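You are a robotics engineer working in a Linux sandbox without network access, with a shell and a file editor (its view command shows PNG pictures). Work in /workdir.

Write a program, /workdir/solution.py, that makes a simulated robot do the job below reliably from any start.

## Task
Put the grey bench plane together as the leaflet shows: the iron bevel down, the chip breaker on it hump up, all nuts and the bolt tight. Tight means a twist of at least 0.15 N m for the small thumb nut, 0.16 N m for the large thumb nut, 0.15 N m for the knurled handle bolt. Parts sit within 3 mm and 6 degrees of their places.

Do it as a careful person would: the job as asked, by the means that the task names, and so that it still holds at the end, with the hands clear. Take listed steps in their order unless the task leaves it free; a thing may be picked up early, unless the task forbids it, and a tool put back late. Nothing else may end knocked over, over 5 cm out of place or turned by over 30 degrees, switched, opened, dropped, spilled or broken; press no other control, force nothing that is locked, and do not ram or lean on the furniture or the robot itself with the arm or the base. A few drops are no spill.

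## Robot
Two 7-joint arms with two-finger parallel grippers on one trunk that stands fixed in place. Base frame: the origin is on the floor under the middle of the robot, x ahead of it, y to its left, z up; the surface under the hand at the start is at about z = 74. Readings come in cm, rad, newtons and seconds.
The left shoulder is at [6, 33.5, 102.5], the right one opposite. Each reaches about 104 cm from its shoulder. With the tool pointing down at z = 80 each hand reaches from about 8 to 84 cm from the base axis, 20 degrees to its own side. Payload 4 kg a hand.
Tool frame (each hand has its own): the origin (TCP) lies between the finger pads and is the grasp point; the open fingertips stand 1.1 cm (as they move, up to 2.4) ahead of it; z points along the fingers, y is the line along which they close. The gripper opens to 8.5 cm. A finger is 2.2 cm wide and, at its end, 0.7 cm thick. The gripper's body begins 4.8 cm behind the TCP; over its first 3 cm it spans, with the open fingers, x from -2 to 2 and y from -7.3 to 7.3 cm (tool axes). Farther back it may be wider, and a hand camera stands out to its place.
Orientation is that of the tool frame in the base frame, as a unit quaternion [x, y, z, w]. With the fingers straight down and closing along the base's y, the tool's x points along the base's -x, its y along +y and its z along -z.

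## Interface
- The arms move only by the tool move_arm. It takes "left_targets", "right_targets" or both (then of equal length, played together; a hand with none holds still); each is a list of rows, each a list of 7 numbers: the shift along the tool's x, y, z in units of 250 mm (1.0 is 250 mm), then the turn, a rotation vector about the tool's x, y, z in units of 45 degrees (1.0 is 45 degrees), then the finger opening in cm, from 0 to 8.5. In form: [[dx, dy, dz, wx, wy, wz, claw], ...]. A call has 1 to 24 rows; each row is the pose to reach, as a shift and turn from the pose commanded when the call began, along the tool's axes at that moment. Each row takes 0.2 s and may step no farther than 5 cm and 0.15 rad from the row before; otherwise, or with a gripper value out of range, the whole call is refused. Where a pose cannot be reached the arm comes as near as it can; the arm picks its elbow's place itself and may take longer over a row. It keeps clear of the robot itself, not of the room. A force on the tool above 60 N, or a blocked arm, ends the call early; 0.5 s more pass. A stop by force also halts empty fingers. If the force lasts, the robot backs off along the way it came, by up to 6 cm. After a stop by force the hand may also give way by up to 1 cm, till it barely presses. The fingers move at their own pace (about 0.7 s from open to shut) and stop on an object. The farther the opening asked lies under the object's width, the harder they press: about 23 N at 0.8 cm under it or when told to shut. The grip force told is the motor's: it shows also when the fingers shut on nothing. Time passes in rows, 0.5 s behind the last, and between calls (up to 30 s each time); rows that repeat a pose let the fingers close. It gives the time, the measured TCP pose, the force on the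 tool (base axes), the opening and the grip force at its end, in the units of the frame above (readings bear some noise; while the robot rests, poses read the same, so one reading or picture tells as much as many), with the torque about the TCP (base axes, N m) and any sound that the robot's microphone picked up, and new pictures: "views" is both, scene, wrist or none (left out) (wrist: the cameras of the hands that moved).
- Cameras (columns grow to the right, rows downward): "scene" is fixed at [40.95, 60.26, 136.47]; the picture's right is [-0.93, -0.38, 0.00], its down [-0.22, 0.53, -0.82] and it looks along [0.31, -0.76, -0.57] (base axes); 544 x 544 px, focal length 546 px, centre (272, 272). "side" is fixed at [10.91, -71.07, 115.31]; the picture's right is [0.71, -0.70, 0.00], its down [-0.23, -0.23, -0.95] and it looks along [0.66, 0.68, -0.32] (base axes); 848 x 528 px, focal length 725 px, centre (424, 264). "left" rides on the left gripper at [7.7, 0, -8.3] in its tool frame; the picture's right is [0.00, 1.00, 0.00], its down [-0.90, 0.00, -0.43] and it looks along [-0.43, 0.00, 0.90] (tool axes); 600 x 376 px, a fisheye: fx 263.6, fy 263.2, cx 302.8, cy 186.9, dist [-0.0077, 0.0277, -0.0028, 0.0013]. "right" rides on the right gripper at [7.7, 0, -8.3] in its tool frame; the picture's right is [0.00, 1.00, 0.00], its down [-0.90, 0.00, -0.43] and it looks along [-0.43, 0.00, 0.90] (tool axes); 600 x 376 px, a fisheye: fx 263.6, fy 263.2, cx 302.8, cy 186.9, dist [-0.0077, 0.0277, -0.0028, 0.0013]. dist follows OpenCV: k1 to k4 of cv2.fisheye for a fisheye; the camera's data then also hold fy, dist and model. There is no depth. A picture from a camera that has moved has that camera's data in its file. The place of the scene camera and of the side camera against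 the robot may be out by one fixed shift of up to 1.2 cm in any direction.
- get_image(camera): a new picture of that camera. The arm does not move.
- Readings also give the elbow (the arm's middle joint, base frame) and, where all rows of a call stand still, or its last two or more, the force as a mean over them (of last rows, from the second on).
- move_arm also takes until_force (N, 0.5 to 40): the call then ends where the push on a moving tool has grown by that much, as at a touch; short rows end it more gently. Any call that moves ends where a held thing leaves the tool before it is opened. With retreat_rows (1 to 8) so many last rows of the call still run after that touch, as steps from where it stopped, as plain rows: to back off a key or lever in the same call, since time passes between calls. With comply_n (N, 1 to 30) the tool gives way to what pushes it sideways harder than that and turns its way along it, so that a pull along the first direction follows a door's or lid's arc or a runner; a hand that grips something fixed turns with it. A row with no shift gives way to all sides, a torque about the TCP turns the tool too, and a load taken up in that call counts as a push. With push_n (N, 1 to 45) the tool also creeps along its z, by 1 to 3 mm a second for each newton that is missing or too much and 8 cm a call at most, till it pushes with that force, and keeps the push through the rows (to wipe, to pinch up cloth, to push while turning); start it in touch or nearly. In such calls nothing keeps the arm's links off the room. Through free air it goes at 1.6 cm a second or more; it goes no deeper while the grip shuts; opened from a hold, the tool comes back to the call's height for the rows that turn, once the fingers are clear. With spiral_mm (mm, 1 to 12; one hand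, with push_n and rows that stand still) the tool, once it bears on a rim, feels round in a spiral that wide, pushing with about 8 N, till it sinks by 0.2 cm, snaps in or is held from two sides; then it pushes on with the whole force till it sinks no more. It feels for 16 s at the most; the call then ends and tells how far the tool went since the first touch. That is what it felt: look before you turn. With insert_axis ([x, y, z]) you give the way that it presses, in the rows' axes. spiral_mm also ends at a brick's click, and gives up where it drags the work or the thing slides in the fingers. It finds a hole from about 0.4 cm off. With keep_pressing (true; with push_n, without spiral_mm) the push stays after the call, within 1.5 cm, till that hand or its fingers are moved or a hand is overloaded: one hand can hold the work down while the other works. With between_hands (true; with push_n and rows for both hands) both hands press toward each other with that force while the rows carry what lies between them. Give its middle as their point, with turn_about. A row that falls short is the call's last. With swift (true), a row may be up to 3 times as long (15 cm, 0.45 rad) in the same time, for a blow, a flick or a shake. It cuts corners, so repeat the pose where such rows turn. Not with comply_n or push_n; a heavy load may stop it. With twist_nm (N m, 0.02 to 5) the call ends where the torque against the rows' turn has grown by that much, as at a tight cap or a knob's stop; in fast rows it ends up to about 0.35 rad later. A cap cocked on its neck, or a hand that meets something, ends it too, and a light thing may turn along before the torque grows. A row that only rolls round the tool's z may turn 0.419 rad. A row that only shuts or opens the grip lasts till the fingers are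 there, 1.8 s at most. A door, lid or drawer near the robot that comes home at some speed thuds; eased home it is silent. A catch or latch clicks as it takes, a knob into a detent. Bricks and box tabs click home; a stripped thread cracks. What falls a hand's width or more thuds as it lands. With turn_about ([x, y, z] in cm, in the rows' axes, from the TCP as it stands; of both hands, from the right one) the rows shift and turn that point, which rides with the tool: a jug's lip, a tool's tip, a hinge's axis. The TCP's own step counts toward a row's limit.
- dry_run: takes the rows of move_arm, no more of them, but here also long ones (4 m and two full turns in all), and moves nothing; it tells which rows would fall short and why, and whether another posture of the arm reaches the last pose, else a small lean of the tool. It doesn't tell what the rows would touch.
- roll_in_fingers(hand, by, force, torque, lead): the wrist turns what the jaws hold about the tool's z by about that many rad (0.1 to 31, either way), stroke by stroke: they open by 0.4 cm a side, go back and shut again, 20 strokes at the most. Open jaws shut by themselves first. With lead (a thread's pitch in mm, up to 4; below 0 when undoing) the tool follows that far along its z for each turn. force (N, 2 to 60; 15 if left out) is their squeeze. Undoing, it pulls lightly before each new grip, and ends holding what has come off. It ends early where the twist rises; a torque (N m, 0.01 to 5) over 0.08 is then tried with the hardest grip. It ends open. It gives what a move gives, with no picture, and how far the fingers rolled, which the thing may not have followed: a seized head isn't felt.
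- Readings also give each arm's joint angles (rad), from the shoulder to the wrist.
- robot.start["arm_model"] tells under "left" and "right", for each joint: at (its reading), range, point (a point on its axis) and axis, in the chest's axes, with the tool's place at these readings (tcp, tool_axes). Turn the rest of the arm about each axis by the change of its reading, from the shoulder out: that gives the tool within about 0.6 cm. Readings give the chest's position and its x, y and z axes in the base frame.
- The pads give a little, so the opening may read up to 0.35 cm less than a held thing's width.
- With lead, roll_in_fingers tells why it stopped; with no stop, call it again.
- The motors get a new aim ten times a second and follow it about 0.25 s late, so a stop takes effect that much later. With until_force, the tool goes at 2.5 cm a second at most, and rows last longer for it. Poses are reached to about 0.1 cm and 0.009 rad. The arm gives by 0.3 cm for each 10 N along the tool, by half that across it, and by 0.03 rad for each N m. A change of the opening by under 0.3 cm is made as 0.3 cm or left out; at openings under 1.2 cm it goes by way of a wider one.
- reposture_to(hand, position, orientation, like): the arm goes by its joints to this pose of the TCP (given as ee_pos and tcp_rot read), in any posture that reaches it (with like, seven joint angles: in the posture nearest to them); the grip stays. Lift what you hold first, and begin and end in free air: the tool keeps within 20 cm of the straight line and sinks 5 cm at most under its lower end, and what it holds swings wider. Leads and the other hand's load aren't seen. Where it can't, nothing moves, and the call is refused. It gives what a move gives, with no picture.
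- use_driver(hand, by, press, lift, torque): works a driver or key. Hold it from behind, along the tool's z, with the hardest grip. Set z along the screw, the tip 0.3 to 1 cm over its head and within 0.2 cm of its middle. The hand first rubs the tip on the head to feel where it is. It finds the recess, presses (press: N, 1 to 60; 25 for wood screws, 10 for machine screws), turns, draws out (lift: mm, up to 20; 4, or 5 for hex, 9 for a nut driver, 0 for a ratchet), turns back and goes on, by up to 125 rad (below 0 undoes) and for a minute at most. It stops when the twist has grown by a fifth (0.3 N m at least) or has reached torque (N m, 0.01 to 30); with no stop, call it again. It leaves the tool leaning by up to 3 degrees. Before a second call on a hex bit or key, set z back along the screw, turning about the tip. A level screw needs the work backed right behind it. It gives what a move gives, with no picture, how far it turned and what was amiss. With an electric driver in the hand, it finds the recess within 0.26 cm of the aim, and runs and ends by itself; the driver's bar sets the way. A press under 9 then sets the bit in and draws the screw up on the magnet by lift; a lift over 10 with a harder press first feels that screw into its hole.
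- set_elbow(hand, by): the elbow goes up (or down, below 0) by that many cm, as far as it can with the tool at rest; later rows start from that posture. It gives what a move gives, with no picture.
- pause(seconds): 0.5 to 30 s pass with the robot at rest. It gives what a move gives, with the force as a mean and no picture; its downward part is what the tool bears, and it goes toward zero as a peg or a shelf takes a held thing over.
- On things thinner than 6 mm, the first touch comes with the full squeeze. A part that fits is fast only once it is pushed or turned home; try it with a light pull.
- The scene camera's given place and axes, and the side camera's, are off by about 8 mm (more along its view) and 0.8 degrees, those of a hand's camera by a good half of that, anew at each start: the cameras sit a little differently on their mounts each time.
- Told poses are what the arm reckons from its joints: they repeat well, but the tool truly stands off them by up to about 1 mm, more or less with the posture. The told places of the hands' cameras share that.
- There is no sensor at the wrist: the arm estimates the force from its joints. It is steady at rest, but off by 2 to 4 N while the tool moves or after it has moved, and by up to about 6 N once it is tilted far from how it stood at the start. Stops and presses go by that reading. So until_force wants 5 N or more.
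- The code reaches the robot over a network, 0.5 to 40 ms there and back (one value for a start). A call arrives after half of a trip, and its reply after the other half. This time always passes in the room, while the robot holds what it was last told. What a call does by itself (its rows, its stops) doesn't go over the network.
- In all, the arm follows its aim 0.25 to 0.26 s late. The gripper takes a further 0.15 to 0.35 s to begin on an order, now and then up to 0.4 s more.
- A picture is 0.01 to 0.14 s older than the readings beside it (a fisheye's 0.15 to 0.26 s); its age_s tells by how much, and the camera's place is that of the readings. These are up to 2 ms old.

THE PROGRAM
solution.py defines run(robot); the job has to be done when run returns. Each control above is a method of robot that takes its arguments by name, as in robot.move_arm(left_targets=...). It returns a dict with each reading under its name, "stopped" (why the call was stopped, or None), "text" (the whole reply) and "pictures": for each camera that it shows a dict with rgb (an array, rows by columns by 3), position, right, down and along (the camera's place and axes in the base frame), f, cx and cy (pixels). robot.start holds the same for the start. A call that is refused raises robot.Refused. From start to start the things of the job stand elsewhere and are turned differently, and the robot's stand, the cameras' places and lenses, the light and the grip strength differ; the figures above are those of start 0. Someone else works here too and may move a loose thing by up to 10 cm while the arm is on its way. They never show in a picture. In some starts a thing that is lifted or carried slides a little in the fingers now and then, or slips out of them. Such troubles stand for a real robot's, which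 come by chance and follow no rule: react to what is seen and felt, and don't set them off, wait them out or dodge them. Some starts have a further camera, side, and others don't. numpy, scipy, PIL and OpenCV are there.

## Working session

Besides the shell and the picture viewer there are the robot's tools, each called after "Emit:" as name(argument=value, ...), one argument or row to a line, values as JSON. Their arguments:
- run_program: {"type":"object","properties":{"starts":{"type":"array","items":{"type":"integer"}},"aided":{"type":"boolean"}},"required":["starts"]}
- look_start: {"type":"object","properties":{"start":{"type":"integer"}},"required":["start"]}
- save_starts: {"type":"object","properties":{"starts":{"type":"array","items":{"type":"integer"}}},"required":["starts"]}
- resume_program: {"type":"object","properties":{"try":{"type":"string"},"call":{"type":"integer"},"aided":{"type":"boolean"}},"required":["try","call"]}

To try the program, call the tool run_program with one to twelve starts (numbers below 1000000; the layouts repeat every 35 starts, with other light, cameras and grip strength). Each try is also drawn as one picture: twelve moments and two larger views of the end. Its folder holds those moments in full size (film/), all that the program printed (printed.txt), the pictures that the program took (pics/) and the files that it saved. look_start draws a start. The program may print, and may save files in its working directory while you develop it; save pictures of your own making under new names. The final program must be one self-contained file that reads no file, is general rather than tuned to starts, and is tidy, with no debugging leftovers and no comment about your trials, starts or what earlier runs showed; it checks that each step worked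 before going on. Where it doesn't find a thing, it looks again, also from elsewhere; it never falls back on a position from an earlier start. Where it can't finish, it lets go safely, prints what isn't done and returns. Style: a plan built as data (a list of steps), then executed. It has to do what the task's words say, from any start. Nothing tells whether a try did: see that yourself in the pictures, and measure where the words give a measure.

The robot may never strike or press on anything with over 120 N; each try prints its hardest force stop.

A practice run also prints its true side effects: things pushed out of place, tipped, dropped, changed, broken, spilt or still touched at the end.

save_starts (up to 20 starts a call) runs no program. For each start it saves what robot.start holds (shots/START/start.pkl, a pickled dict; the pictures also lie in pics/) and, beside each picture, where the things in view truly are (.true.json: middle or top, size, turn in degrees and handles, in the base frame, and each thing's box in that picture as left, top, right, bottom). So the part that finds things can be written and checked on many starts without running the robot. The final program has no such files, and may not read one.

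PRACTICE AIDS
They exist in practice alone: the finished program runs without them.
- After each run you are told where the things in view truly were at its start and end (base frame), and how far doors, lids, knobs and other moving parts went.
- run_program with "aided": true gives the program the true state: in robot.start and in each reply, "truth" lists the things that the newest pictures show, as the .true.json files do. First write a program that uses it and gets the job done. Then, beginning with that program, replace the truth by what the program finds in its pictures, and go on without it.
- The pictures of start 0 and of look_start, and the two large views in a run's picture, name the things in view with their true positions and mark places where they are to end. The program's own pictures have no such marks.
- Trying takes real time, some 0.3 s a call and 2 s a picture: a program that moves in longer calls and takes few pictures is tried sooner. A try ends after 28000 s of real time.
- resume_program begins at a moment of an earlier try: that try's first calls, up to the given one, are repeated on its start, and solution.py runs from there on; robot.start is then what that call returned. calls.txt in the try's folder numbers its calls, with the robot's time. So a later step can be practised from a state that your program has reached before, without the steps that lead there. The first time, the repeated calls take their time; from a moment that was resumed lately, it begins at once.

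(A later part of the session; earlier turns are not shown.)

```bash
cd /workdir && cat src/c_models.py
```

```text
# ------------------------------------------------ the gripper, in the tool frame

WIDE = 8.5
PAD = Shape(bar([(-1.17, -3.87, 0.03, 0.25), (1.27, -3.87, 0.03, 0.25)]))


def fingertip(gap):
    """How far the fingertips stand ahead of the TCP at an opening."""
    return np.sqrt(5.72 ** 2 - (gap / 2 - 0.48) ** 2) - 3.2


def hand_boxes(gap):
    """Boxes (low corner, high corner) round the half of the hand with positive y."""
    tip, y = fingertip(gap), gap / 2
    return np.array([
        [(-1.15, y, tip - 3.9), (1.15, y + 0.7, tip)],
        [(-0.9, y, tip - 4.2), (0.9, y + 1.35, tip - 0.6)],
        [(-1.45, y, tip - 6), (1.45, y + 3.6, tip - 3.8)],
        [(-1.45, y + 1, tip - 7.5), (1.45, max(y + 3.6, 5.6), tip - 5.4)],
        [(-2, max(0.6, y - 1.5), -5.5), (2, y + 1.3, tip - 5.4)],
        [(-2, 0, -10), (2, 7.3, -4.8)],
        [(-5.6, 0, -35), (4.5, 4.5, -8.4)],
        [(3.7, 0, -13), (10.1, 2.2, -8.1)],
        [(3.7, 0, -17.5), (8.6, 4.7, -13.3)]])


def box_corners(box):
    return np.stack(np.meshgrid(*box.T), -1).reshape(-1, 3)


def finger_hulls(gap):
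    """Corners of the boxes that the hand's own camera looks at."""
    return [box_corners(box) * [1, side, 1] for box in hand_boxes(gap)[:6] for side in (-1, 1)]


def hand_points(tool, gap):
    """Points spread through the hand."""
    half = np.concatenate([
        np.stack(np.meshgrid(*(np.linspace(a, b, int((b - a) / 1.2) + 3) for a, b in box.T)),
                 -1).reshape(-1, 3) for box in hand_boxes(gap)])
    return apply(tool, np.concatenate([half, half * [1, -1, 1]]))


def clearance(tool, gap, points):
    """How near the hand comes to any of some points, up to 4 cm."""
    x, y, z = apply(inverse(tool), points).T
    near = np.stack([x, np.abs(y), z], 1)[(np.abs(x - 2) < 12) & (np.abs(y) < 11) & (z < 6.5)]
    boxes = hand_boxes(gap)
    outside = np.maximum(boxes[:, :1] - near, near - boxes[:, 1:]).clip(0)
    return norm(outside, axis=2).min(initial=4)


def lowest(tool, gap):
    """The height of the hand's lowest corner."""
    upward = np.array([tool[2, 0], -abs(tool[2, 1]), tool[2, 2]])
    return tool[2, 3] + (hand_boxes(gap) * upward).min(1).sum(1).min()


@dataclass(eq=False)
class Grasp:
    """Where the tool stands in a part's frame to hold it across a width."""

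    tool: np.ndarray
    width: float
    fitting: float  # how well it suits putting the part on, from 0 to 1
    overhang: float  # how far the fingertips reach past the part where nothing stops them

    @property
    def opening(self):
        return min(self.width + 1.5, 7.2)


def grasps(width, x, z, pitch=0, fitting=0.0, overhang=0.0, frame=np.eye(4)):
    """Fingers closing along y with their tips at x and z, the camera on either side."""
    tool = frame @ shift(x, 0, z) @ turn(Y * pitch * DEG) @ DOWN @ shift(z=-fingertip(width))
    return [Grasp(tool, width, fitting, overhang),
            Grasp(tool @ turn(Z * np.pi), width, 0.7 * fitting, overhang)]


# ------------------------------------------- the plane's parts, measured in cm
# In every part's frame x runs towards the plane's heel and z along the way it goes on.

BENCH = 74.0
SOLE = 0.5
CHEEK = [(-13.3, 0.78), (-11, 1.17), (-9, 2.15), (-7, 3.79), (-6, 4.31), (-4.7, 4.58),
         (-3.5, 4.49), (-2, 3.77), (0, 2.13), (3, 1.15), (9.7, 0.76)]
HANDLE_SECTIONS = [(0, -3.74, 3.65), (0.9, -3.77, 3.66), (1.5, -2.78, 3.65), (2.1, -1.48, 3.6),
                   (2.7, -1.14, 3.5), (3.8, -0.82, 3.31), (5.5, -0.97, 2.65), (7.5, -1.58, 1.7),
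                   (8.4, -1.9, 1.52), (9.3, -2.17, 1.42), (9.8, -2.15, 1.68),
                   (10.3, -2.08, 2.17), (10.9, -1.77, 3.21), (11.38, -1.27, 3.87)]
BED = shift(-10.01) @ turn(-Y * 45 * DEG) @ shift(5.4)
GREY, BRASS, BROWN, OTHER = range(4)

BODY = Kind(
    bar([(x, 0, SOLE, half) for x, half in
         [(-14.8, 1.4), (-14.4, 2.49), (-13.6, 3.1), (11.8, 3.1), (14.3, 2.4), (14.8, 1.15)]]),
    *(bar([(x, 0, top, 0.2) for x, top in CHEEK], shift(y=y)) for y in (-2.9, 2.9)),
    Loft([(-7.81, -2.7), (-6.26, -2.7), (-6.26, 2.7), (-7.81, 2.7)],
         [(0, 0, 1, 1), (SOLE, 0, 1, 1)], hollow=True),
    pin(0.38, 6.72, shift(-12.21, 0, SOLE)), pin(0.3, 1.6, shift(3.6, 0, SOLE)),
    pin(0.3, 0.9, shift(7.6, 0, SOLE), 0.25), pin(0.3, 0.9, shift(13, 0, SOLE), 0.25),
    bore(10.6, 0.33, SOLE),
    colour=GREY, grasps=[
        *grasps(6.2, -1.6, 0.5, fitting=1), *grasps(6.2, -1.6, 1.8, fitting=0.5),
        *grasps(6.2, -2.2, 1.4, 28, fitting=0.5), *grasps(6.2, -1.1, 1.4, -28, fitting=0.5)])
FROG = Kind(
    bar([(-9.75, 0, 0.26, 2.6), (-5.06, 0, 4.95, 2.6), (-5.05, 3.11, 4.96, 2.6),
         (-3.55, 5.43, 6.46, 2.6), (-3.15, 6.05, 6.06, 2.6)]),
    bar([(-5.4, 0, 0.72, 1.8), (1.4, 0, 0.72, 1.8)]), bore(0, 0.44, 0.72),
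    pin(0.39, 2.15, BED), pin(0.29, 1.28, BED @ shift(3), 0.25),
    *(bar([(-4.65, 0, 0.01, 0.49), (3.54, 0, 0.01, 0.49)], BED @ shift(y=y))
      for y in (-2.08, 2.08)),
    colour=GREY, grasps=[
        *grasps(5.2, -4.6, 3.6, fitting=1), *grasps(5.2, -6.7, 1.3, 40),
        *grasps(3.6, -0.4, 0.36, 90), *grasps(3.6, 0, 0.9, 180),
        *(grasp for pitch in (0, 40, 140, 180) for grasp in grasps(
            0.72, 0, 0, pitch, frame=shift(-0.1, 0, 0.36) @ turn(X * 90 * DEG)))])
HANDLE = Kind(
    Loft(oval(power=3.6), [(z, (a + b) / 2, (b - a) / 2, 1.15 + 0.004 * z)
                           for z, a, b in HANDLE_SECTIONS]),
    bore(0, 0.36, 11.38),
    colour=BROWN, grasps=[
        *grasps(2.39, -0.2, 8.5, fitting=1), *grasps(2.39, -0.2, 8, 30), *grasps(2.39, 0, 8, -30),
        *grasps(2.33, 0.8, 2.5, 180),
        *(grasp for pitch in (-90, -45, 45, 90) for grasp in grasps(
            3.25, -0.35 * np.sign(pitch), 0, pitch,
            frame=shift(0.5, 0, 6.3) @ turn(-Y * 21 * DEG) @ turn(Z * 90 * DEG)))])
IRON = Kind(
    bar([(-6, 0.24, 0.26, 2.555), (-5.45, 0, 0.26, 2.555), (8.15, 0, 0.26, 2.555),
         (10.52, 0, 0.26, 1.57)]),
    bore(0, 0.44, 0.26), bore(3, 0.35, 0.26),
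    colour=GREY, perch=1.6, grasps=[
        *grasps(5.1, 2.5, -0.5, fitting=1, overhang=0.6),
        *grasps(5.1, -1, 0.76, 180, overhang=0.6), *grasps(5.1, 6, 0.76, 180, overhang=0.6)])
BREAKER = Kind(
    bar([(-5.85, 0, 0.05, 2.55), (-5.4, 0.25, 0.42, 2.55), (-4.9, 0.32, 0.5, 2.55),
         (-4, 0, 0.18, 2.55), (4.74, 0, 0.18, 2.55), (6.34, 0, 0.18, 1.65)]),
    bore(0, 0.44, 0.18), bore(3, 0.36, 0.18),
    colour=GREY, perch=1.6, grasps=[
        *grasps(5.1, 1.1, -0.5, fitting=1, overhang=0.6),
        *grasps(5.1, -2.2, 0.68, 180, overhang=0.6), *grasps(5.1, 4, 0.68, 180, overhang=0.6)])
CAP = Kind(
    bar([(-4.98, 0.25, 0.35, 2.41), (-4.6, 0.33, 0.67, 2.41), (-3.97, 0.3, 0.84, 2.41),
         (-3.8, 0, 0.84, 2.41), (-0.8, 0, 0.84, 2.41), (0.79, 0, 0.84, 1.86),
         (1.97, 0, 0.84, 1.27), (4.81, 0, 0.84, 1.15), (5.44, 0, 0.84, 0.55)]),
    bore(0, 0.47, 0.84), bore(3, 0.39, 0.84),
    colour=BRASS, perch=1.6, grasps=[
        *grasps(2.5, 3.2, 0.05, fitting=1, overhang=0.1), *grasps(4.82, -2.3, 0.72, 180)])
SMALL_NUT = Kind(
    lathe([(0, 0.76), (0.63, 0.76), (0.63, 1.04), (1.8, 1.04)]), bore(0, 0.325, 1.8),
    colour=BRASS, grasps=[
        grasps(2.08, 0, 0.3, fitting=1, overhang=0.3)[0], *grasps(2.08, -0.2, 0.65, 25),
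        *grasps(2.08, -0.07, 0.98, 45), *grasps(2.08, -0.7, 1.2, 90),
        *grasps(2.08, -0.07, 1.0, 135), grasps(1.52, 0, 0.42, 180)[0]])
LARGE_NUT = Kind(
    lathe([(0, 0.82), (0.45, 0.82), (0.45, 1.59), (1.4, 1.59)]), bore(0, 0.325, 1.4),
    colour=BRASS, grasps=[
        grasps(3.15, 0, 0.25, fitting=1, overhang=0.2)[0], *grasps(3.15, -0.4, 0.6, 22),
        *grasps(3.15, -0.45, 0.95, 45), *grasps(3.15, -0.8, 0.9, 90),
        *grasps(3.15, -0.45, 0.6, 135), grasps(1.64, 0, 0.38, 180)[0]])
RING = Kind(
    lathe([(0, 1.57), (0.8, 1.57)]), bore(0, 0.43, 0.8),
    colour=GREY, grasps=[grasps(3.18, 0, 0.15, fitting=1)[0], *grasps(3.18, -0.5, 0.54, 22)])
KNOB = Kind(
    lathe([(0, 1.34), (0.3, 1.27), (0.8, 1.05), (1.4, 0.93), (2, 0.99), (2.5, 1.3), (3, 1.63),
           (3.6, 1.78), (4.2, 1.69), (4.7, 1.42), (5.05, 1.09), (5.2, 0.78)]),
    bore(0, 0.42, 5.2),
    colour=BROWN, grasps=[
        grasps(3.5, 0, 2.3, fitting=1)[0], *grasps(3.5, -0.45, 2.6, 25),
        *grasps(3.5, -0.6, 2.9, 42), *grasps(3.5, -0.9, 3.2, 70), *grasps(3.5, -0.9, 3.9, 110),
        grasps(2.65, 0, 0.9, 180)[0]])
BOLT = Kind(
    lathe([(0, 0.28), (12.1, 0.28), (12.1, 1.09), (13.2, 1.09)]),
    colour=BRASS, perch=0.6, grasps=[
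        grasps(2.2, 0, 11.75, fitting=1, overhang=0.4)[0],
        grasps(2.2, -0.2, 11.95, 14, fitting=0.7, overhang=0.4)[1], *grasps(0.56, -0.65, 9.3, 90)])
BLOCK = Shape(lathe([(0, 2.5), (4.9, 2.5)]))
RACK = Shape(bar([(-3, -1.6, 0, 6), (3, -1.6, 0, 6)]))
```

```bash
cd /workdir && cat src/d_vision.py src/e_motion.py
```

```text
# ------------------------------------------------------------------ vision

# How far a thing may be from where it is expected: cm along x, y and z, then rad about them.
CAMERA = (0.5, 0.5, 0.7, 0.01, 0.01, 0.01)
RESTING = (1, 1, 0.005, 0.002, 0.002, 0.2)
NEARBY = (1, 1, 0.08, 0.004, 0.004, 0.1)
LOOSE = (1, 1, 0.5, 0.15, 0.15, 0.2)
GRIPPED = (0.2, 0.1, 0.02, 0.01, 0.02, 0.01)
SLID = (0.6, 0.1, 0.6, 0.05, 0.15, 0.02)
NUDGED = (0.3, 0.3, 0.1, 0.003, 0.003, 0.03)
PINNED = (0.1, 0.1, 0.003, 0.001, 0.001, 0.02)
SEATED = (0.1, 0.1, 0.3, 0.03, 0.03, 0.05)


class Part:
    """A shape that lies on the bench or rides on a carrier: a hand or another part."""

    def __init__(self, shape, place, carrier=None, lost=False):
        self.shape, self.place, self.carrier, self.lost = shape, place, carrier, lost

    @property
    def pose(self):
        return self.carrier.pose @ self.place if self.carrier else self.place

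    @pose.setter
    def pose(self, pose):
        self.place = rigid(inverse(self.carrier.pose) @ pose if self.carrier else pose)

    def ride_on(self, carrier):
        pose, self.carrier = self.pose, carrier
        self.pose = pose

    def lineage(self):
        return [self, *self.carrier.lineage()] if isinstance(self.carrier, Part) else [self]

    @property
    def middle(self):
        return apply(self.pose, self.shape.middle)

    @property
    def points(self):
        return apply(self.pose, self.shape.skin)

    def hides(self, points, eye):
        back = inverse(self.pose)
        return self.shape.hides(apply(back, points), apply(back, eye))


class Mount:
    """How a hand camera truly sits, relative to its told place, and how it sees the bench."""

    def __init__(self):
        self.pose, self.wood = np.eye(4), None


def sample(image, pixels, interpolation=cv2.INTER_LINEAR):
    grid = pixels.reshape(-1, pixels.shape[-2], 2).astype(np.float32)
    values = cv2.remap(image, grid, None, interpolation)
    return values.reshape(pixels.shape[:-1] + image.shape[2:])


class View:
    """A picture from a hand camera."""

    def __init__(self, picture, arm):
        self.lens, self.arm, self.mount, self.tool = picture, arm, arm.mount, arm.pose
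        axes = np.stack([picture["right"], picture["down"], picture["along"]], 1)
        self.told = shift(*picture["position"]) @ turn(rotvec_of(axes))
        self.image = cv2.GaussianBlur(np.float32(picture["rgb"]), (0, 0), 0.5)
        self.colours = None
        self.past_hand = self.free_of_hand(arm.pose, arm.gap)
        self.usable = self.past_hand & ~self.silhouette(arm.load, 3) if arm.load else self.past_hand
        self.pads = [Part(PAD, arm.pose @ shift(0, side * (arm.gap / 2 + 0.27), fingertip(arm.gap)))
                     for side in (-1, 1)]

    def carried_along(self):
        """The view of what the hand holds, as if taken from where the hand is now."""
        view = copy.copy(self)
        view.told, view.usable = self.arm.pose @ inverse(self.tool) @ self.told, self.past_hand
        return view

    @property
    def pose(self):
        return self.told @ self.mount.pose

    def project(self, points):
        x, y, z = np.moveaxis(apply(inverse(self.pose), points), -1, 0)
        lens, radius = self.lens, np.hypot(x, y) + 1e-9
        angle = np.minimum(np.arctan2(radius, z), 1.5)
        if lens.get("model") == "fisheye":
            scale = angle * np.polyval([*lens["dist"][::-1], 1], angle ** 2) / radius
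        else:
            scale = np.tan(angle) / radius
        return np.stack([lens["cx"] + lens["f"] * x * scale,
                         lens["cy"] + lens.get("fy", lens["f"]) * y * scale], -1)

    def free_of_hand(self, tool, gap):
        """The pixels inside the lens's circle that the gripper does not cover."""
        mask = np.zeros(self.image.shape[:2], np.uint8)
        centre = round(self.lens["cx"]), round(self.lens["cy"])
        cv2.circle(mask, centre, int(0.48 * mask.shape[1]), 1, -1)
        mask[[0, 1, -2, -1]] = 0
        for corners in finger_hulls(gap):
            pixels = np.rint(self.project(apply(tool, corners))).astype(np.int32)
            cv2.fillConvexPoly(mask, cv2.convexHull(pixels), 0)
        return cv2.erode(mask, np.ones((5, 5), np.uint8))

    def silhouette(self, part, margin=0):
        mask = np.zeros(self.image.shape[:2], np.uint8)
        for slab in part.shape.slabs:
            pixels = np.rint(self.project(apply(part.pose, slab))).astype(np.int32)
            cv2.fillConvexPoly(mask, cv2.convexHull(pixels), 1)
        return cv2.dilate(mask, np.ones((2 * margin + 1,) * 2, np.uint8))

    def shows(self, pixels):
        return sample(self.usable, pixels, cv2.INTER_NEAREST) > 0


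class Outline:
    """The visible edge samples of one part in one view."""

    STEP = 0.5

    def __init__(self, view, part, others=()):
        if part.carrier is view.arm:
            view, others = view.carried_along(), ()
        self.view, self.part = view, part
        eye = view.pose[:3, 3]
        points, tangents, outside = part.shape.contour(apply(inverse(part.pose), eye))
        pixels = view.project(apply(part.pose, points))
        keep = np.zeros(len(points), bool)
        if len(points):
            keep[np.unique(np.floor(pixels / 2.5) @ [1, 4096], return_index=True)[1]] = True
            keep &= view.shows(pixels) | (part in view.pads)
        for other in others:
            if other is not part and other.carrier is not view.arm and keep.any():
                keep[keep] = ~other.hides(apply(part.pose, outside[keep]), eye)
        self.points, self.tangents = points[keep], tangents[keep]

    def __len__(self):
        return len(self.points)

    def match(self, reach):
        """For each sample: pixels to the nearest clear edge, trust in it, and pixels per cm."""
        view, pose = self.view, self.part.pose
        world = apply(pose, self.points)
        pixels = view.project(world)
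        slope = np.stack([view.project(world + 0.01 * a) - pixels for a in (X, Y, Z)], 2) / 0.01
        along = unit(np.einsum("nij,nj->ni", slope, self.tangents @ pose[:3, :3].T))
        across = along[:, ::-1] * [-1, 1]
        offsets = np.arange(-reach - 1, reach + 1.01, self.STEP)
        line = pixels[:, None] + offsets[:, None] * across[:, None]
        a, b, c = (sample(view.image, line + k * along[:, None], cv2.INTER_CUBIC)
                   for k in (-1.2, 0, 1.2))
        mean = (a + b + c) / 3
        contrast = norm(mean[:, 2:] - mean[:, :-2], axis=2)
        askew = norm(c - a, axis=2)[:, 2:-2] / 2.4
        left, peak, right = contrast[:, :-2], contrast[:, 1:-1], contrast[:, 2:]
        offsets = offsets[2:-2]
        trust = np.clip((peak - 1.5 * askew - 2) / 8, 0, 1) * (peak > left) * (peak >= right)
        merit = trust * np.sqrt(peak) * np.exp(-0.8 * (offsets / reach) ** 2)
        best = np.arange(len(self)), merit.argmax(1)
        bend = np.maximum(2 * peak[best] - left[best] - right[best], 1e-6)
        fine = np.clip((right[best] - left[best]) / (2 * bend), -0.5, 0.5)
        miss = offsets[best[1]] + self.STEP * fine
        return miss, trust[best], np.einsum("ni,nij->nj", across, slope)


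def outlines(views, parts, others=()):
    found = (Outline(view, part, [*parts, *others]) for view in views for part in parts)
    return [outline for outline in found if len(outline) >= 8]


def fit(views, parts, freedom, reaches, others=()):
    """Move parts and mounts until the model edges lie on the picture edges.

    freedom maps each movable thing to (frame, spread): how far it may shift along and turn
    about that frame's axes. A mount's frame is the camera's own, given as None."""
    things = list(freedom)
    stiffness = 1 / np.concatenate([freedom[thing][1] for thing in things]) ** 2
    moved = np.zeros(len(stiffness))
    for reach in reaches:
        seen = outlines(views, parts, others)
        seen += [Outline(view, pad) for view in views for pad in view.pads
                 if view.mount in freedom and reach <= 2]
        for _ in range(3):
            normal, pull = np.diag(stiffness), -stiffness * moved
            for outline in seen:
                miss, trust, slope = outline.match(reach)
                world = apply(outline.part.pose, outline.points)
                rows = np.zeros((len(miss), len(moved)))
                for thing in (*outline.part.lineage(), outline.view.mount):
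                    if thing in freedom:
                        frame, sign = freedom[thing][0], 1
                        if frame is None:
                            frame, sign = outline.view.pose, -1
                        first = 6 * things.index(thing)
                        lever = np.cross(world - frame[:3, 3], slope)
                        rows[:, first:first + 3] = sign * slope @ frame[:3, :3]
                        rows[:, first + 3:first + 6] = sign * lever @ frame[:3, :3]
                weight = trust / (reach ** 2 + 12 * miss ** 2)
                normal += rows.T @ (rows * weight[:, None])
                pull += rows.T @ (miss * weight)
            step = np.linalg.solve(normal, pull)
            moved += step
            for thing, change in zip(things, step.reshape(-1, 6)):
                frame, motion = freedom[thing][0], shift(*change[:3]) @ turn(change[3:])
                if frame is None:
                    thing.pose = thing.pose @ motion
                else:
                    thing.pose = frame @ motion @ inverse(frame) @ thing.pose


def edge_support(views, part, others=()):
    """The share of a part's visible model edges that the pictures confirm."""
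    hits = total = 0
    for outline in outlines(views, [part], others):
        miss, trust, _ = outline.match(1.5)
        hits += np.sum(trust * (np.abs(miss) < 1.2))
        total += len(outline)
    return hits / (total + 5)


def best_fit(views, part, trials, others=()):
    """Fit a part from several (pose, frame, spread, reaches); return the best one's support.

    A later trial has to do clearly better than an earlier one."""
    best, support = part.pose, -1
    for pose, frame, spread, reaches in trials:
        part.pose = pose
        fit(views, [part], {part: (frame, spread)}, reaches, others)
        found = edge_support(views, part, others)
        if found > support + 0.06:
            best, support = part.pose, found
        if support > 0.78:
            break
    part.pose = best
    return support


# ------------------------------------------------------------------ motion

class Trouble(Exception):
    """A step did not go as planned."""


class Arm:
    """One arm with its gripper and camera."""

    NEAREST, FARTHEST = 27.0, 72.6  # from the shoulder to the wrist
    SHARPEST = 1.95  # the wrist's bend

    def __init__(self, robot, hand):
        self.robot, self.hand = robot, hand
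        self.side = 1 if hand == "left" else -1
        model = robot.start["arm_model"][hand]
        joints = np.array([*model["point"][1::2], model["tcp"]])
        self.shoulder = joints[0] + robot.start["chest position"]
        self.upper, self.fore, self.stem = norm(np.diff(joints, axis=0), axis=1)
        self.home = pointing_down(32, 52 * self.side, 106, 40 * DEG * self.side)
        self.mount = Mount()
        self.claw, self.load, self.grasp = WIDE, None, None
        self.note(robot.start)
        self.aim = self.pose

    def note(self, reply):
        def reading(name):
            return np.array(reply[f"{self.hand}_{name}"])
        rotation = Rotation.from_quat(reading("tcp_rot")).as_rotvec()
        self.pose = shift(*reading("ee_pos")) @ turn(rotation)
        self.force, self.torque = reading("contact_force"), reading("ft_torque")
        self.gap, self.squeeze = float(reading("finger_gap")), float(reading("finger_force"))
        self.joints, self.stopped = reading("joint angles"), reply["stopped"]
        self.reply = reply  # DEV

    def wrist(self, pose):
        """The way from the shoulder to the wrist."""
        return pose[:3, 3] - self.stem * pose[:3, 2] - self.shoulder

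    def posture(self, pose):
        """The joint angles that reach a pose with the elbow up."""
        x, y, z = self.wrist(pose)
        cosine = (x * x + y * y + z * z - self.upper ** 2 - self.fore ** 2)
        elbow = np.arccos(np.clip(cosine / (2 * self.upper * self.fore), -1, 1))
        heading = np.arctan2(y, x)
        lean = np.arctan2(np.hypot(x, y), z) - np.arctan2(
            self.fore * np.sin(elbow), self.upper + self.fore * np.cos(elbow))
        hand = (turn(Z * heading) @ turn(Y * (lean + elbow))).T @ pose
        sway, roll = np.arctan2(hand[1, 2], hand[0, 2]), np.arctan2(-hand[2, 1], hand[2, 0])
        bend = np.arccos(np.clip(hand[2, 2], -1, 1))
        return np.array([-heading * self.side, lean, 0, elbow, sway * self.side, bend,
                         roll * self.side])

    def ease(self, pose):
        """How far a pose is from the arm's limits: below 0 out of reach, 1 comfortable."""
        distance, (sway, bend, roll) = norm(self.wrist(pose)), self.posture(pose)[4:]
        return min(1, (self.FARTHEST - distance) / 4, (distance - self.NEAREST) / 5,
                   (2.2 - abs(sway)) / 0.4, (bend - 0.2) / 0.2, (self.SHARPEST - bend) / 0.2,
                   (2.8 - abs(roll)) / 0.6)

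    def raised(self, pose, height):
        """A pose brought up to a height, and towards the shoulder or away till it is in reach."""
        pose = shift(z=max(0, height - pose[2, 3])) @ pose
        outward = unit(self.wrist(pose) * (X + Y))
        trials = (shift(*outward * way) @ pose for way in sorted(range(-40, 15), key=abs))
        return next((trial for trial in trials if self.NEAREST < norm(self.wrist(trial)) < self.FARTHEST
                     and self.posture(trial)[5] < self.SHARPEST), pose)

    def between(self, start, goal, stride=4.0):
        """Poses along a straight line, rolling the way round that the wrist allows."""
        tilt = swing(start[:3, 2], goal[:3, 2])
        twist = rotvec_of(inverse(turn(tilt) @ start) @ goal)[2]
        way = goal[:3, 3] - start[:3, 3]
        if not norm(way) < 200:
            raise Trouble("a goal lies outside the workspace")

        def at(t):
            return shift(*way * t) @ about(start[:3, 3], tilt * t) @ start @ turn(Z * twist * t)

        if abs(twist) + norm(way) / 30 > 0.6:
            rolls = np.unwrap([self.posture(at(t))[6] for t in np.linspace(0, 1, 6)])
            twist -= 2 * np.pi * round(self.side * rolls[-1] / (2 * np.pi))
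        rows = int(max(norm(way) / stride, np.hypot(norm(tilt), twist) / 0.13)) + 1
        return [at(k / rows) for k in range(1, rows + 1)]

    def follow(self, poses, claws=None, touching=False, **options):
        """Play poses as rows of move_arm; False if the robot stopped early or fell short."""
        claws, touching = claws or [self.claw] * len(poses), touching or bool(options)
        for first in range(0, len(poses), 24):
            rows, back = [], inverse(self.aim)
            for pose, claw in zip(poses[first:first + 24], claws[first:first + 24]):
                step = back @ pose
                rows.append(np.r_[step[:3, 3] / 25, rotvec_of(step) / (45 * DEG), claw].tolist())
            self.note(self.robot.move_arm(**{f"{self.hand}_targets": rows}, **options))
            self.aim, self.claw = rigid(pose), claw
            arrived = not self.stopped and self.is_at(pose, 1.0, 0.06)
            if not arrived or not (touching or self.is_at(pose, 0.2, 0.015)):
                self.aim = self.pose
            self.check_load()
            if not arrived:
                return False
        return True

    def check_load(self):
        if self.load and (self.squeeze < 4 or self.gap < 0.7 * self.grasp.width - 0.2):
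            self.load.ride_on(None)
            self.load.lost, self.load = True, None
            self.grip(self.grasp.opening)
            raise Trouble("it slipped out of the fingers")

    def is_at(self, pose, distance, angle):
        error = inverse(pose) @ self.pose
        return norm(error[:3, 3]) < distance and norm(rotvec_of(error)) < angle

    def line(self, goal, stride=4.0, **options):
        return self.follow(self.between(self.aim, goal, stride), **options)

    def slide(self, way, stride=4.0, **options):
        return self.line(shift(*way) @ self.aim, stride, **options)

    def settle(self, goal):
        """Go to a pose close by, and nudge the tool until its reading agrees."""
        self.line(goal, 1.0)
        for _ in range(3):
            error = inverse(self.pose) @ goal
            if norm(error[:2, 3]) < 0.05:
                break
            self.follow([self.aim @ shift(*0.55 * error[:3, 3]) @ turn(0.4 * rotvec_of(error))])

    def reposture(self, pose):
        """Go to a pose in free air by the joints, elbow up; False if the robot finds no way."""
        try:
            self.note(self.robot.reposture_to(
                hand=self.hand, position=pose[:3, 3].tolist(), like=self.posture(pose).tolist(),
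                orientation=Rotation.from_matrix(pose[:3, :3]).as_quat().tolist()))
        except self.robot.Refused:
            print("reposture refused")  # DEV
            return False
        self.aim = self.pose
        return not self.stopped

    def grip(self, claw):
        self.follow([self.aim], [float(np.clip(claw, 0, WIDE))], touching=True)

    def let_go(self, carrier=None, back=5.0):
        """Leave the load to a carrier or to the bench, and draw the fingers off it."""
        self.load.ride_on(carrier)
        self.load = None
        self.grip(self.gap + 0.9)
        if back:
            self.line(self.aim @ shift(z=-back), 2.0)

    def look(self):
        self.note(self.robot.pause(seconds=0.5))
        self.check_load()
        picture = self.robot.get_image(camera=self.hand)["pictures"][self.hand]
        dev_save(self, picture)  # DEV
        return View(picture, self)
```

```bash
cd /workdir && cat src/f_search.py
```

```text
# ------------------------------------------------------------ finding things

WORKSPACE = (24, -60), (100, 54)


def lattice(low, high, cell):
    """Points that fill a box, indexed by z, x and y."""
    z, x, y = np.mgrid[low[2]:high[2]:cell, low[0]:high[0]:cell, low[1]:high[1]:cell]
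    return np.stack([x, y, z], -1)


def tones(view):
    """Per pixel, on a log scale: red over green, green over blue, and lightness."""
    red, green, blue = np.moveaxis(np.log(view.image + 4), 2, 0)
    return np.stack([red - green, green - blue, green], 2)


def learn_wood(views):
    """Note the bench's colour as one camera sees it: the usual colour in front of the robot."""
    ahead = lattice((45, -35, BENCH), (80, 30, BENCH + 1), 1)
    seen = []
    for view in views:
        pixels = view.project(ahead)
        seen.append(sample(tones(view), pixels)[view.shows(pixels)])
    views[0].mount.wood = np.median(np.concatenate(seen), 0)


def colours(view):
    """Per pixel: how far it is grey, brass, brown, or anything other than the bench."""
    if view.colours is None:
        red, yellow, light = np.moveaxis(tones(view) - view.mount.wood, 2, 0)
        brown = ramp(red - 0.45 * yellow, 0.09, 0.18) * ramp(light, -0.05, -0.3)
        grey = ramp(-red - yellow, 0.15, 0.35) * ramp(yellow, -0.02, -0.12)
        brass = ramp(yellow - 1.8 * red, 0.13, 0.27) * (1 - grey * ramp(light, 0.3, 0.1))
        other = np.maximum.reduce([grey, brass, brown, ramp(light, -0.8, -1.2)])
        view.colours = cv2.morphologyEx(np.float32(np.stack([grey, brass, brown, other], 2)),
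                                        cv2.MORPH_CLOSE, np.ones((3, 3)))
    return view.colours


def clearest(views, part, count=5):
    """The nearest of the views that show most of a part."""
    def clarity(view):
        shown = view.shows(view.project(apply(part.pose, part.shape.skin[::3])))
        return shown.mean() / norm(view.pose[:3, 3] - part.middle)
    return sorted(views, key=clarity)[-count:]


def colour_match(views, part, known):
    """How well a part's silhouettes agree with the patches of its colour, up to 1."""
    wrong, total = 0, 1
    for view in views:
        rim = int(np.clip(0.8 * view.lens["f"] / norm(view.pose[:3, 3] - part.middle), 2, 20))
        inside = view.silhouette(part)
        counted = cv2.dilate(inside, np.ones((2 * rim + 1,) * 2, np.uint8)) & view.usable
        for other in known:
            if norm(other.middle - part.middle) < other.shape.radius + part.shape.radius + 3:
                counted &= ~view.silhouette(other, 1)
        classes, inside = colours(view)[counted > 0], inside[counted > 0] > 0
        own, other = classes[:, part.shape.colour], classes[:, OTHER]
        wrong += np.sum(1 - (0.4 * own + 0.6 * other)[inside]) + np.sum(own[~inside])
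        total += min(inside.sum(), (~inside).sum())
    return (total - 1 - wrong) / total


def stand(part):
    """The block that the bolt stands in while it is loose and upright."""
    perched = part.shape is BOLT and not part.carrier and part.pose[2, 2] > 0.9
    return [Part(BLOCK, shift(*part.pose[:2, 3], BENCH))] if perched else []


def alike(kind, a, b):
    """Whether two poses of a kind are close enough to lead to the same fit."""
    change = inverse(a) @ b
    angle = np.arccos(np.clip(change[2, 2], -1, 1)) if kind.round else norm(rotvec_of(change))
    return angle < 0.5 and norm(apply(change, kind.middle) - kind.middle) < 1 + kind.radius / 4


def template(kind, stance):
    """Points on a part that lies in a stance, and points that fringe it when seen from above."""
    chance, skin = np.random.default_rng(0), apply(stance, kind.skin)
    fringe = chance.choice(skin, 4000) + chance.normal(0, (1, 1, 0), (4000, 3))
    distance, nearest = cKDTree(skin[:, :2]).query(fringe[:, :2], 4)
    fringe[:, 2] = skin[nearest, 2].max(1)
    return chance.choice(skin, 100), fringe[np.abs(distance[:, 0] - 0.8) < 0.3][:100]


class Scan:
    """What colour the views agree on, voxel by voxel, over a patch of the bench."""

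    CELL = 0.4

    def __init__(self, views, low, high, height=19.0):
        self.views, self.low = views, np.array([*low, BENCH])
        self.grid = lattice(self.low, (*high, BENCH + height), self.CELL)
        weights = np.full(self.grid.shape[:3], 0.01)
        total = weights[..., None] * (np.arange(4) == OTHER)
        for view, (level, points) in itertools.product(views, enumerate(self.grid)):
            pixels = view.project(points)
            weight = view.shows(pixels) * np.abs(unit(view.pose[:3, 3] - points)[..., 2]) ** 3
            total[level] += sample(colours(view), pixels) * weight[..., None]
            weights[level] += weight
        self.colours = np.float32(np.moveaxis(total, 3, 0) / weights)
        covered = ndimage.uniform_filter(self.colours[OTHER, 0], 5)
        self.broad = ndimage.grey_opening(covered, 27, mode="nearest") > 0.5
        self.top = self.bench_top()

    def bench_top(self):
        """The rectangle round the largest stretch of wood."""
        labels = ndimage.label(ndimage.binary_opening(self.colours[OTHER, 0] < 0.3, None, 2))[0]
        cells = np.argwhere(labels == np.bincount(labels[labels > 0], minlength=1).argmax())
        corners = cv2.boxPoints(cv2.minAreaRect(np.float32(cells[:, ::-1])))
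        return cv2.fillConvexPoly(np.zeros_like(labels), np.int32(np.rint(corners)), 1) > 0

    def cells(self, points):
        return np.rint((points - self.low) / self.CELL).astype(int)[..., [2, 0, 1]]

    def footprint(self, part):
        mask = np.zeros(self.colours.shape[2:], np.uint8)
        for slab in part.shape.slabs:
            cells = self.cells(apply(part.pose, slab))[:, :0:-1].astype(np.int32)
            cv2.fillConvexPoly(mask, cv2.convexHull(cells), 1)
        return ndimage.maximum_filter(mask, 3) > 0

    def field(self, kind, known):
        """A kind's colour over the bench, less that of known parts and of far broader things."""
        spoken_for = np.any([
            ndimage.maximum_filter(self.broad & ndimage.minimum_filter(self.top, 15), 5),
            ~ndimage.maximum_filter(self.top, 3), *map(self.footprint, known)], 0)
        return (0.8 * self.colours[kind.colour] ** 2 + 0.2 * self.colours[OTHER] ** 2) * ~spoken_for

    def guesses(self, kind, field, count=60):
        """The likeliest poses of a kind that rests on the bench or on its stand, best first."""
        border = int(2 * kind.radius / self.CELL) + 6
        padded, (rows, columns) = np.pad(field, border), field.shape[1:]

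        def mean_at(points):
            cells = self.cells(points) + border
            return sum(padded[z, x:x + rows, y:y + columns] for z, x, y in cells) / len(cells)

        found, chosen = [], []
        for stance in kind.stances:
            inside, fringe = template(kind, stance)
            yaws = 1 if kind.round and abs(stance[2, 2]) > 0.99 else int(8 + 4 * kind.radius)
            for yaw in np.linspace(0, 2 * np.pi, yaws, False):
                pose = shift(*self.low) @ turn(Z * yaw)
                score = mean_at(apply(pose, inside)) - 1.3 * mean_at(apply(pose, fringe))
                peaks = np.argwhere((score == ndimage.maximum_filter(score, 9)) & (score > 0.1))
                found += [(score[x, y], shift(x * self.CELL, y * self.CELL) @ pose @ stance)
                          for x, y in peaks[np.argsort(-score[tuple(peaks.T)])[:4 + 16 // yaws]]]
        for _, pose in sorted(found, key=lambda entry: -entry[0]):
            if len(chosen) < count and not any(alike(kind, pose, other) for other in chosen):
                chosen.append(pose)
        return chosen

    def propped(self, kind, field, pose):
        """A guess lifted and tilted into the colour, for a part that leans on something."""
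        chance, limit = np.random.default_rng(0), np.array(field.shape) - 1
        skin = chance.choice(kind.skin, 200)

        def merit(trial):
            points = apply(trial, skin)
            inside = field[tuple(np.clip(self.cells(points), 0, limit).T)]
            return np.mean(inside * (points[:, 2] > BENCH - 0.2))

        for scale in np.geomspace(1, 0.15, 15):
            steps = chance.normal(0, scale * np.repeat([0.6, 0.2], 3), (30, 6))
            middle = apply(pose, kind.middle)
            pose = max([pose, *(shift(*s[:3]) @ about(middle, s[3:]) @ pose for s in steps)],
                       key=merit)
        return pose

    def find(self, part, known):
        """Set a lost part to its best match among the things not yet known, if there is one."""
        kind, last, near = part.shape, part.pose, part.middle

        def likeness(pose):
            part.pose = pose
            match = colour_match(clearest(self.views, part), part, known + stand(part))
            return match - 0.003 * norm((part.middle - near)[:2])

        def fitted(pose, spread, handicap=0.0):
            part.pose = pose
            views, others = clearest(self.views, part), known + stand(part)
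            fit(views, [part], {part: (shift(*part.middle), spread)}, [6, 3, 2, 1.5], others)
            support = edge_support(views, part, others)
            return support + likeness(part.pose) - handicap, support, part.pose

        field = self.field(kind, [other for other in known if part not in other.lineage()
                                  and other.shape is not BLOCK and other.shape.colour == kind.colour])
        guesses = self.guesses(kind, field)
        guesses[3:] = sorted(guesses[3:], key=likeness, reverse=True)
        fits = [fitted(guess, RESTING) for guess in guesses[:10]]
        fits += [fitted(self.propped(kind, field, guess), LOOSE, 0.12) for guess in guesses[:5]]
        self.fits = fits  # DEV
        merit, support, pose = max(fits, key=lambda entry: entry[0], default=(0, 0, last))
        print(f"   find {merit:.2f} {support:.2f}", dev_pose(pose))  # DEV
        part.lost = support < 0.45 or merit < 0.8
        part.pose = last if part.lost else pose


def fit_mounts(views, parts, reaches):
    """Fit the cameras' mounts together with some parts on the bench."""
    freedom = {view.mount: (None, CAMERA) for view in views}
    freedom.update({part: (shift(*part.middle), NEARBY) for part in parts})
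    fit(views, parts, freedom, reaches)
    print("   mounts", edge_support(views, parts[0]), *[dev_pose(m.pose) for m in list(freedom)[:2]])  # DEV


def find_body(views, body):
    """Find the plane's body in views whose mounts are not yet known."""
    def likeness(pose):
        body.pose = pose
        return colour_match(clearest(views, body), body, [])

    scan = Scan(views, *WORKSPACE, height=8)
    upright = [pose for pose in scan.guesses(BODY, scan.field(BODY, [])) if pose[2, 2] > 0.9]
    for body.pose in sorted(upright, key=likeness, reverse=True)[:8]:
        fit_mounts(views, [body], [12, 8, 8, 5, 5, 3, 2.5])
        if edge_support(views, body) > 0.55:
            return True
        for view in views:
            view.mount.pose = np.eye(4)
    return False


class Ground:
    """What stands on the bench besides the parts, and where the bench is not bare."""

    BOARD, LEAFLET = 0.9, 27.0

    def __init__(self, scan, parts):
        ours = np.any([np.zeros_like(scan.broad), *map(scan.footprint, parts)], 0)
        top = ndimage.minimum_filter(scan.top, 7, mode="constant")
        apart = top & (ndimage.distance_transform_edt(~ours) * scan.CELL > 1)
        levels = scan.grid[..., 2] - BENCH
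        heights = np.max(np.cumprod(scan.colours[OTHER] > 0.75, 0) * levels, 0) * apart
        heights[ndimage.maximum_filter(scan.broad, 7)] = 0
        spouts = np.max((scan.colours[BRASS] > 0.7) * levels, 0) * apart
        bulky = ndimage.minimum_filter(heights, 7) > 5
        leaflet = scan.broad & top
        depth = ndimage.maximum_filter1d(np.cumsum(leaflet, 0), 17, 1) * scan.CELL
        heights = np.maximum.reduce([
            heights, spouts * ndimage.maximum_filter(bulky, 61),
            leaflet * np.minimum(1 + 2.8 * depth, self.LEAFLET),
            self.BOARD * self.boards(scan, apart),
            *(self.BOARD * scan.footprint(Part(RACK, part.pose @ shift(part.shape.middle[0])))
              for part in parts if part.shape in (IRON, BREAKER, CAP))])
        solid = np.arange(0, self.LEAFLET, scan.CELL)[:, None, None] < heights
        cells = np.argwhere(solid & ~ndimage.binary_erosion(solid))
        cells = cells[(cells[:, 0] > 0) & (cells.sum(1) % 2 == 0)]
        self.points = cells[:, [1, 2, 0]] * scan.CELL + scan.low
        self.taken = scan.grid[0][~top | (heights > 0)][:, :2]
        self.heights = heights * top - ~top  # DEV

    @staticmethod
    def boards(scan, region):
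        """Where outlines other than the seams between planks give wooden boards away."""
        total, weights = 0, 0.05
        for view in scan.views:
            smooth = cv2.GaussianBlur(tones(view), (0, 0), 0.8) * np.float32([3, 3, 1])
            edges = norm(cv2.morphologyEx(smooth, cv2.MORPH_GRADIENT, np.ones((3, 3))), axis=2)
            pixels = view.project(scan.grid[1])
            weight = view.shows(pixels) * unit(view.pose[:3, 3] - scan.grid[1])[..., 2] ** 3
            total += weight * sample(cv2.dilate(edges, np.ones((3, 3))), pixels).clip(0, 0.25)
            weights += weight
        edges = total / weights
        grain = ndimage.percentile_filter(edges, 25, (1, 91))
        outlines = region & (edges > np.maximum(0.175, 0.1 + 0.6 * grain))
        return ndimage.binary_opening(ndimage.grey_closing(outlines, 9), np.ones((7, 7))) & region
```

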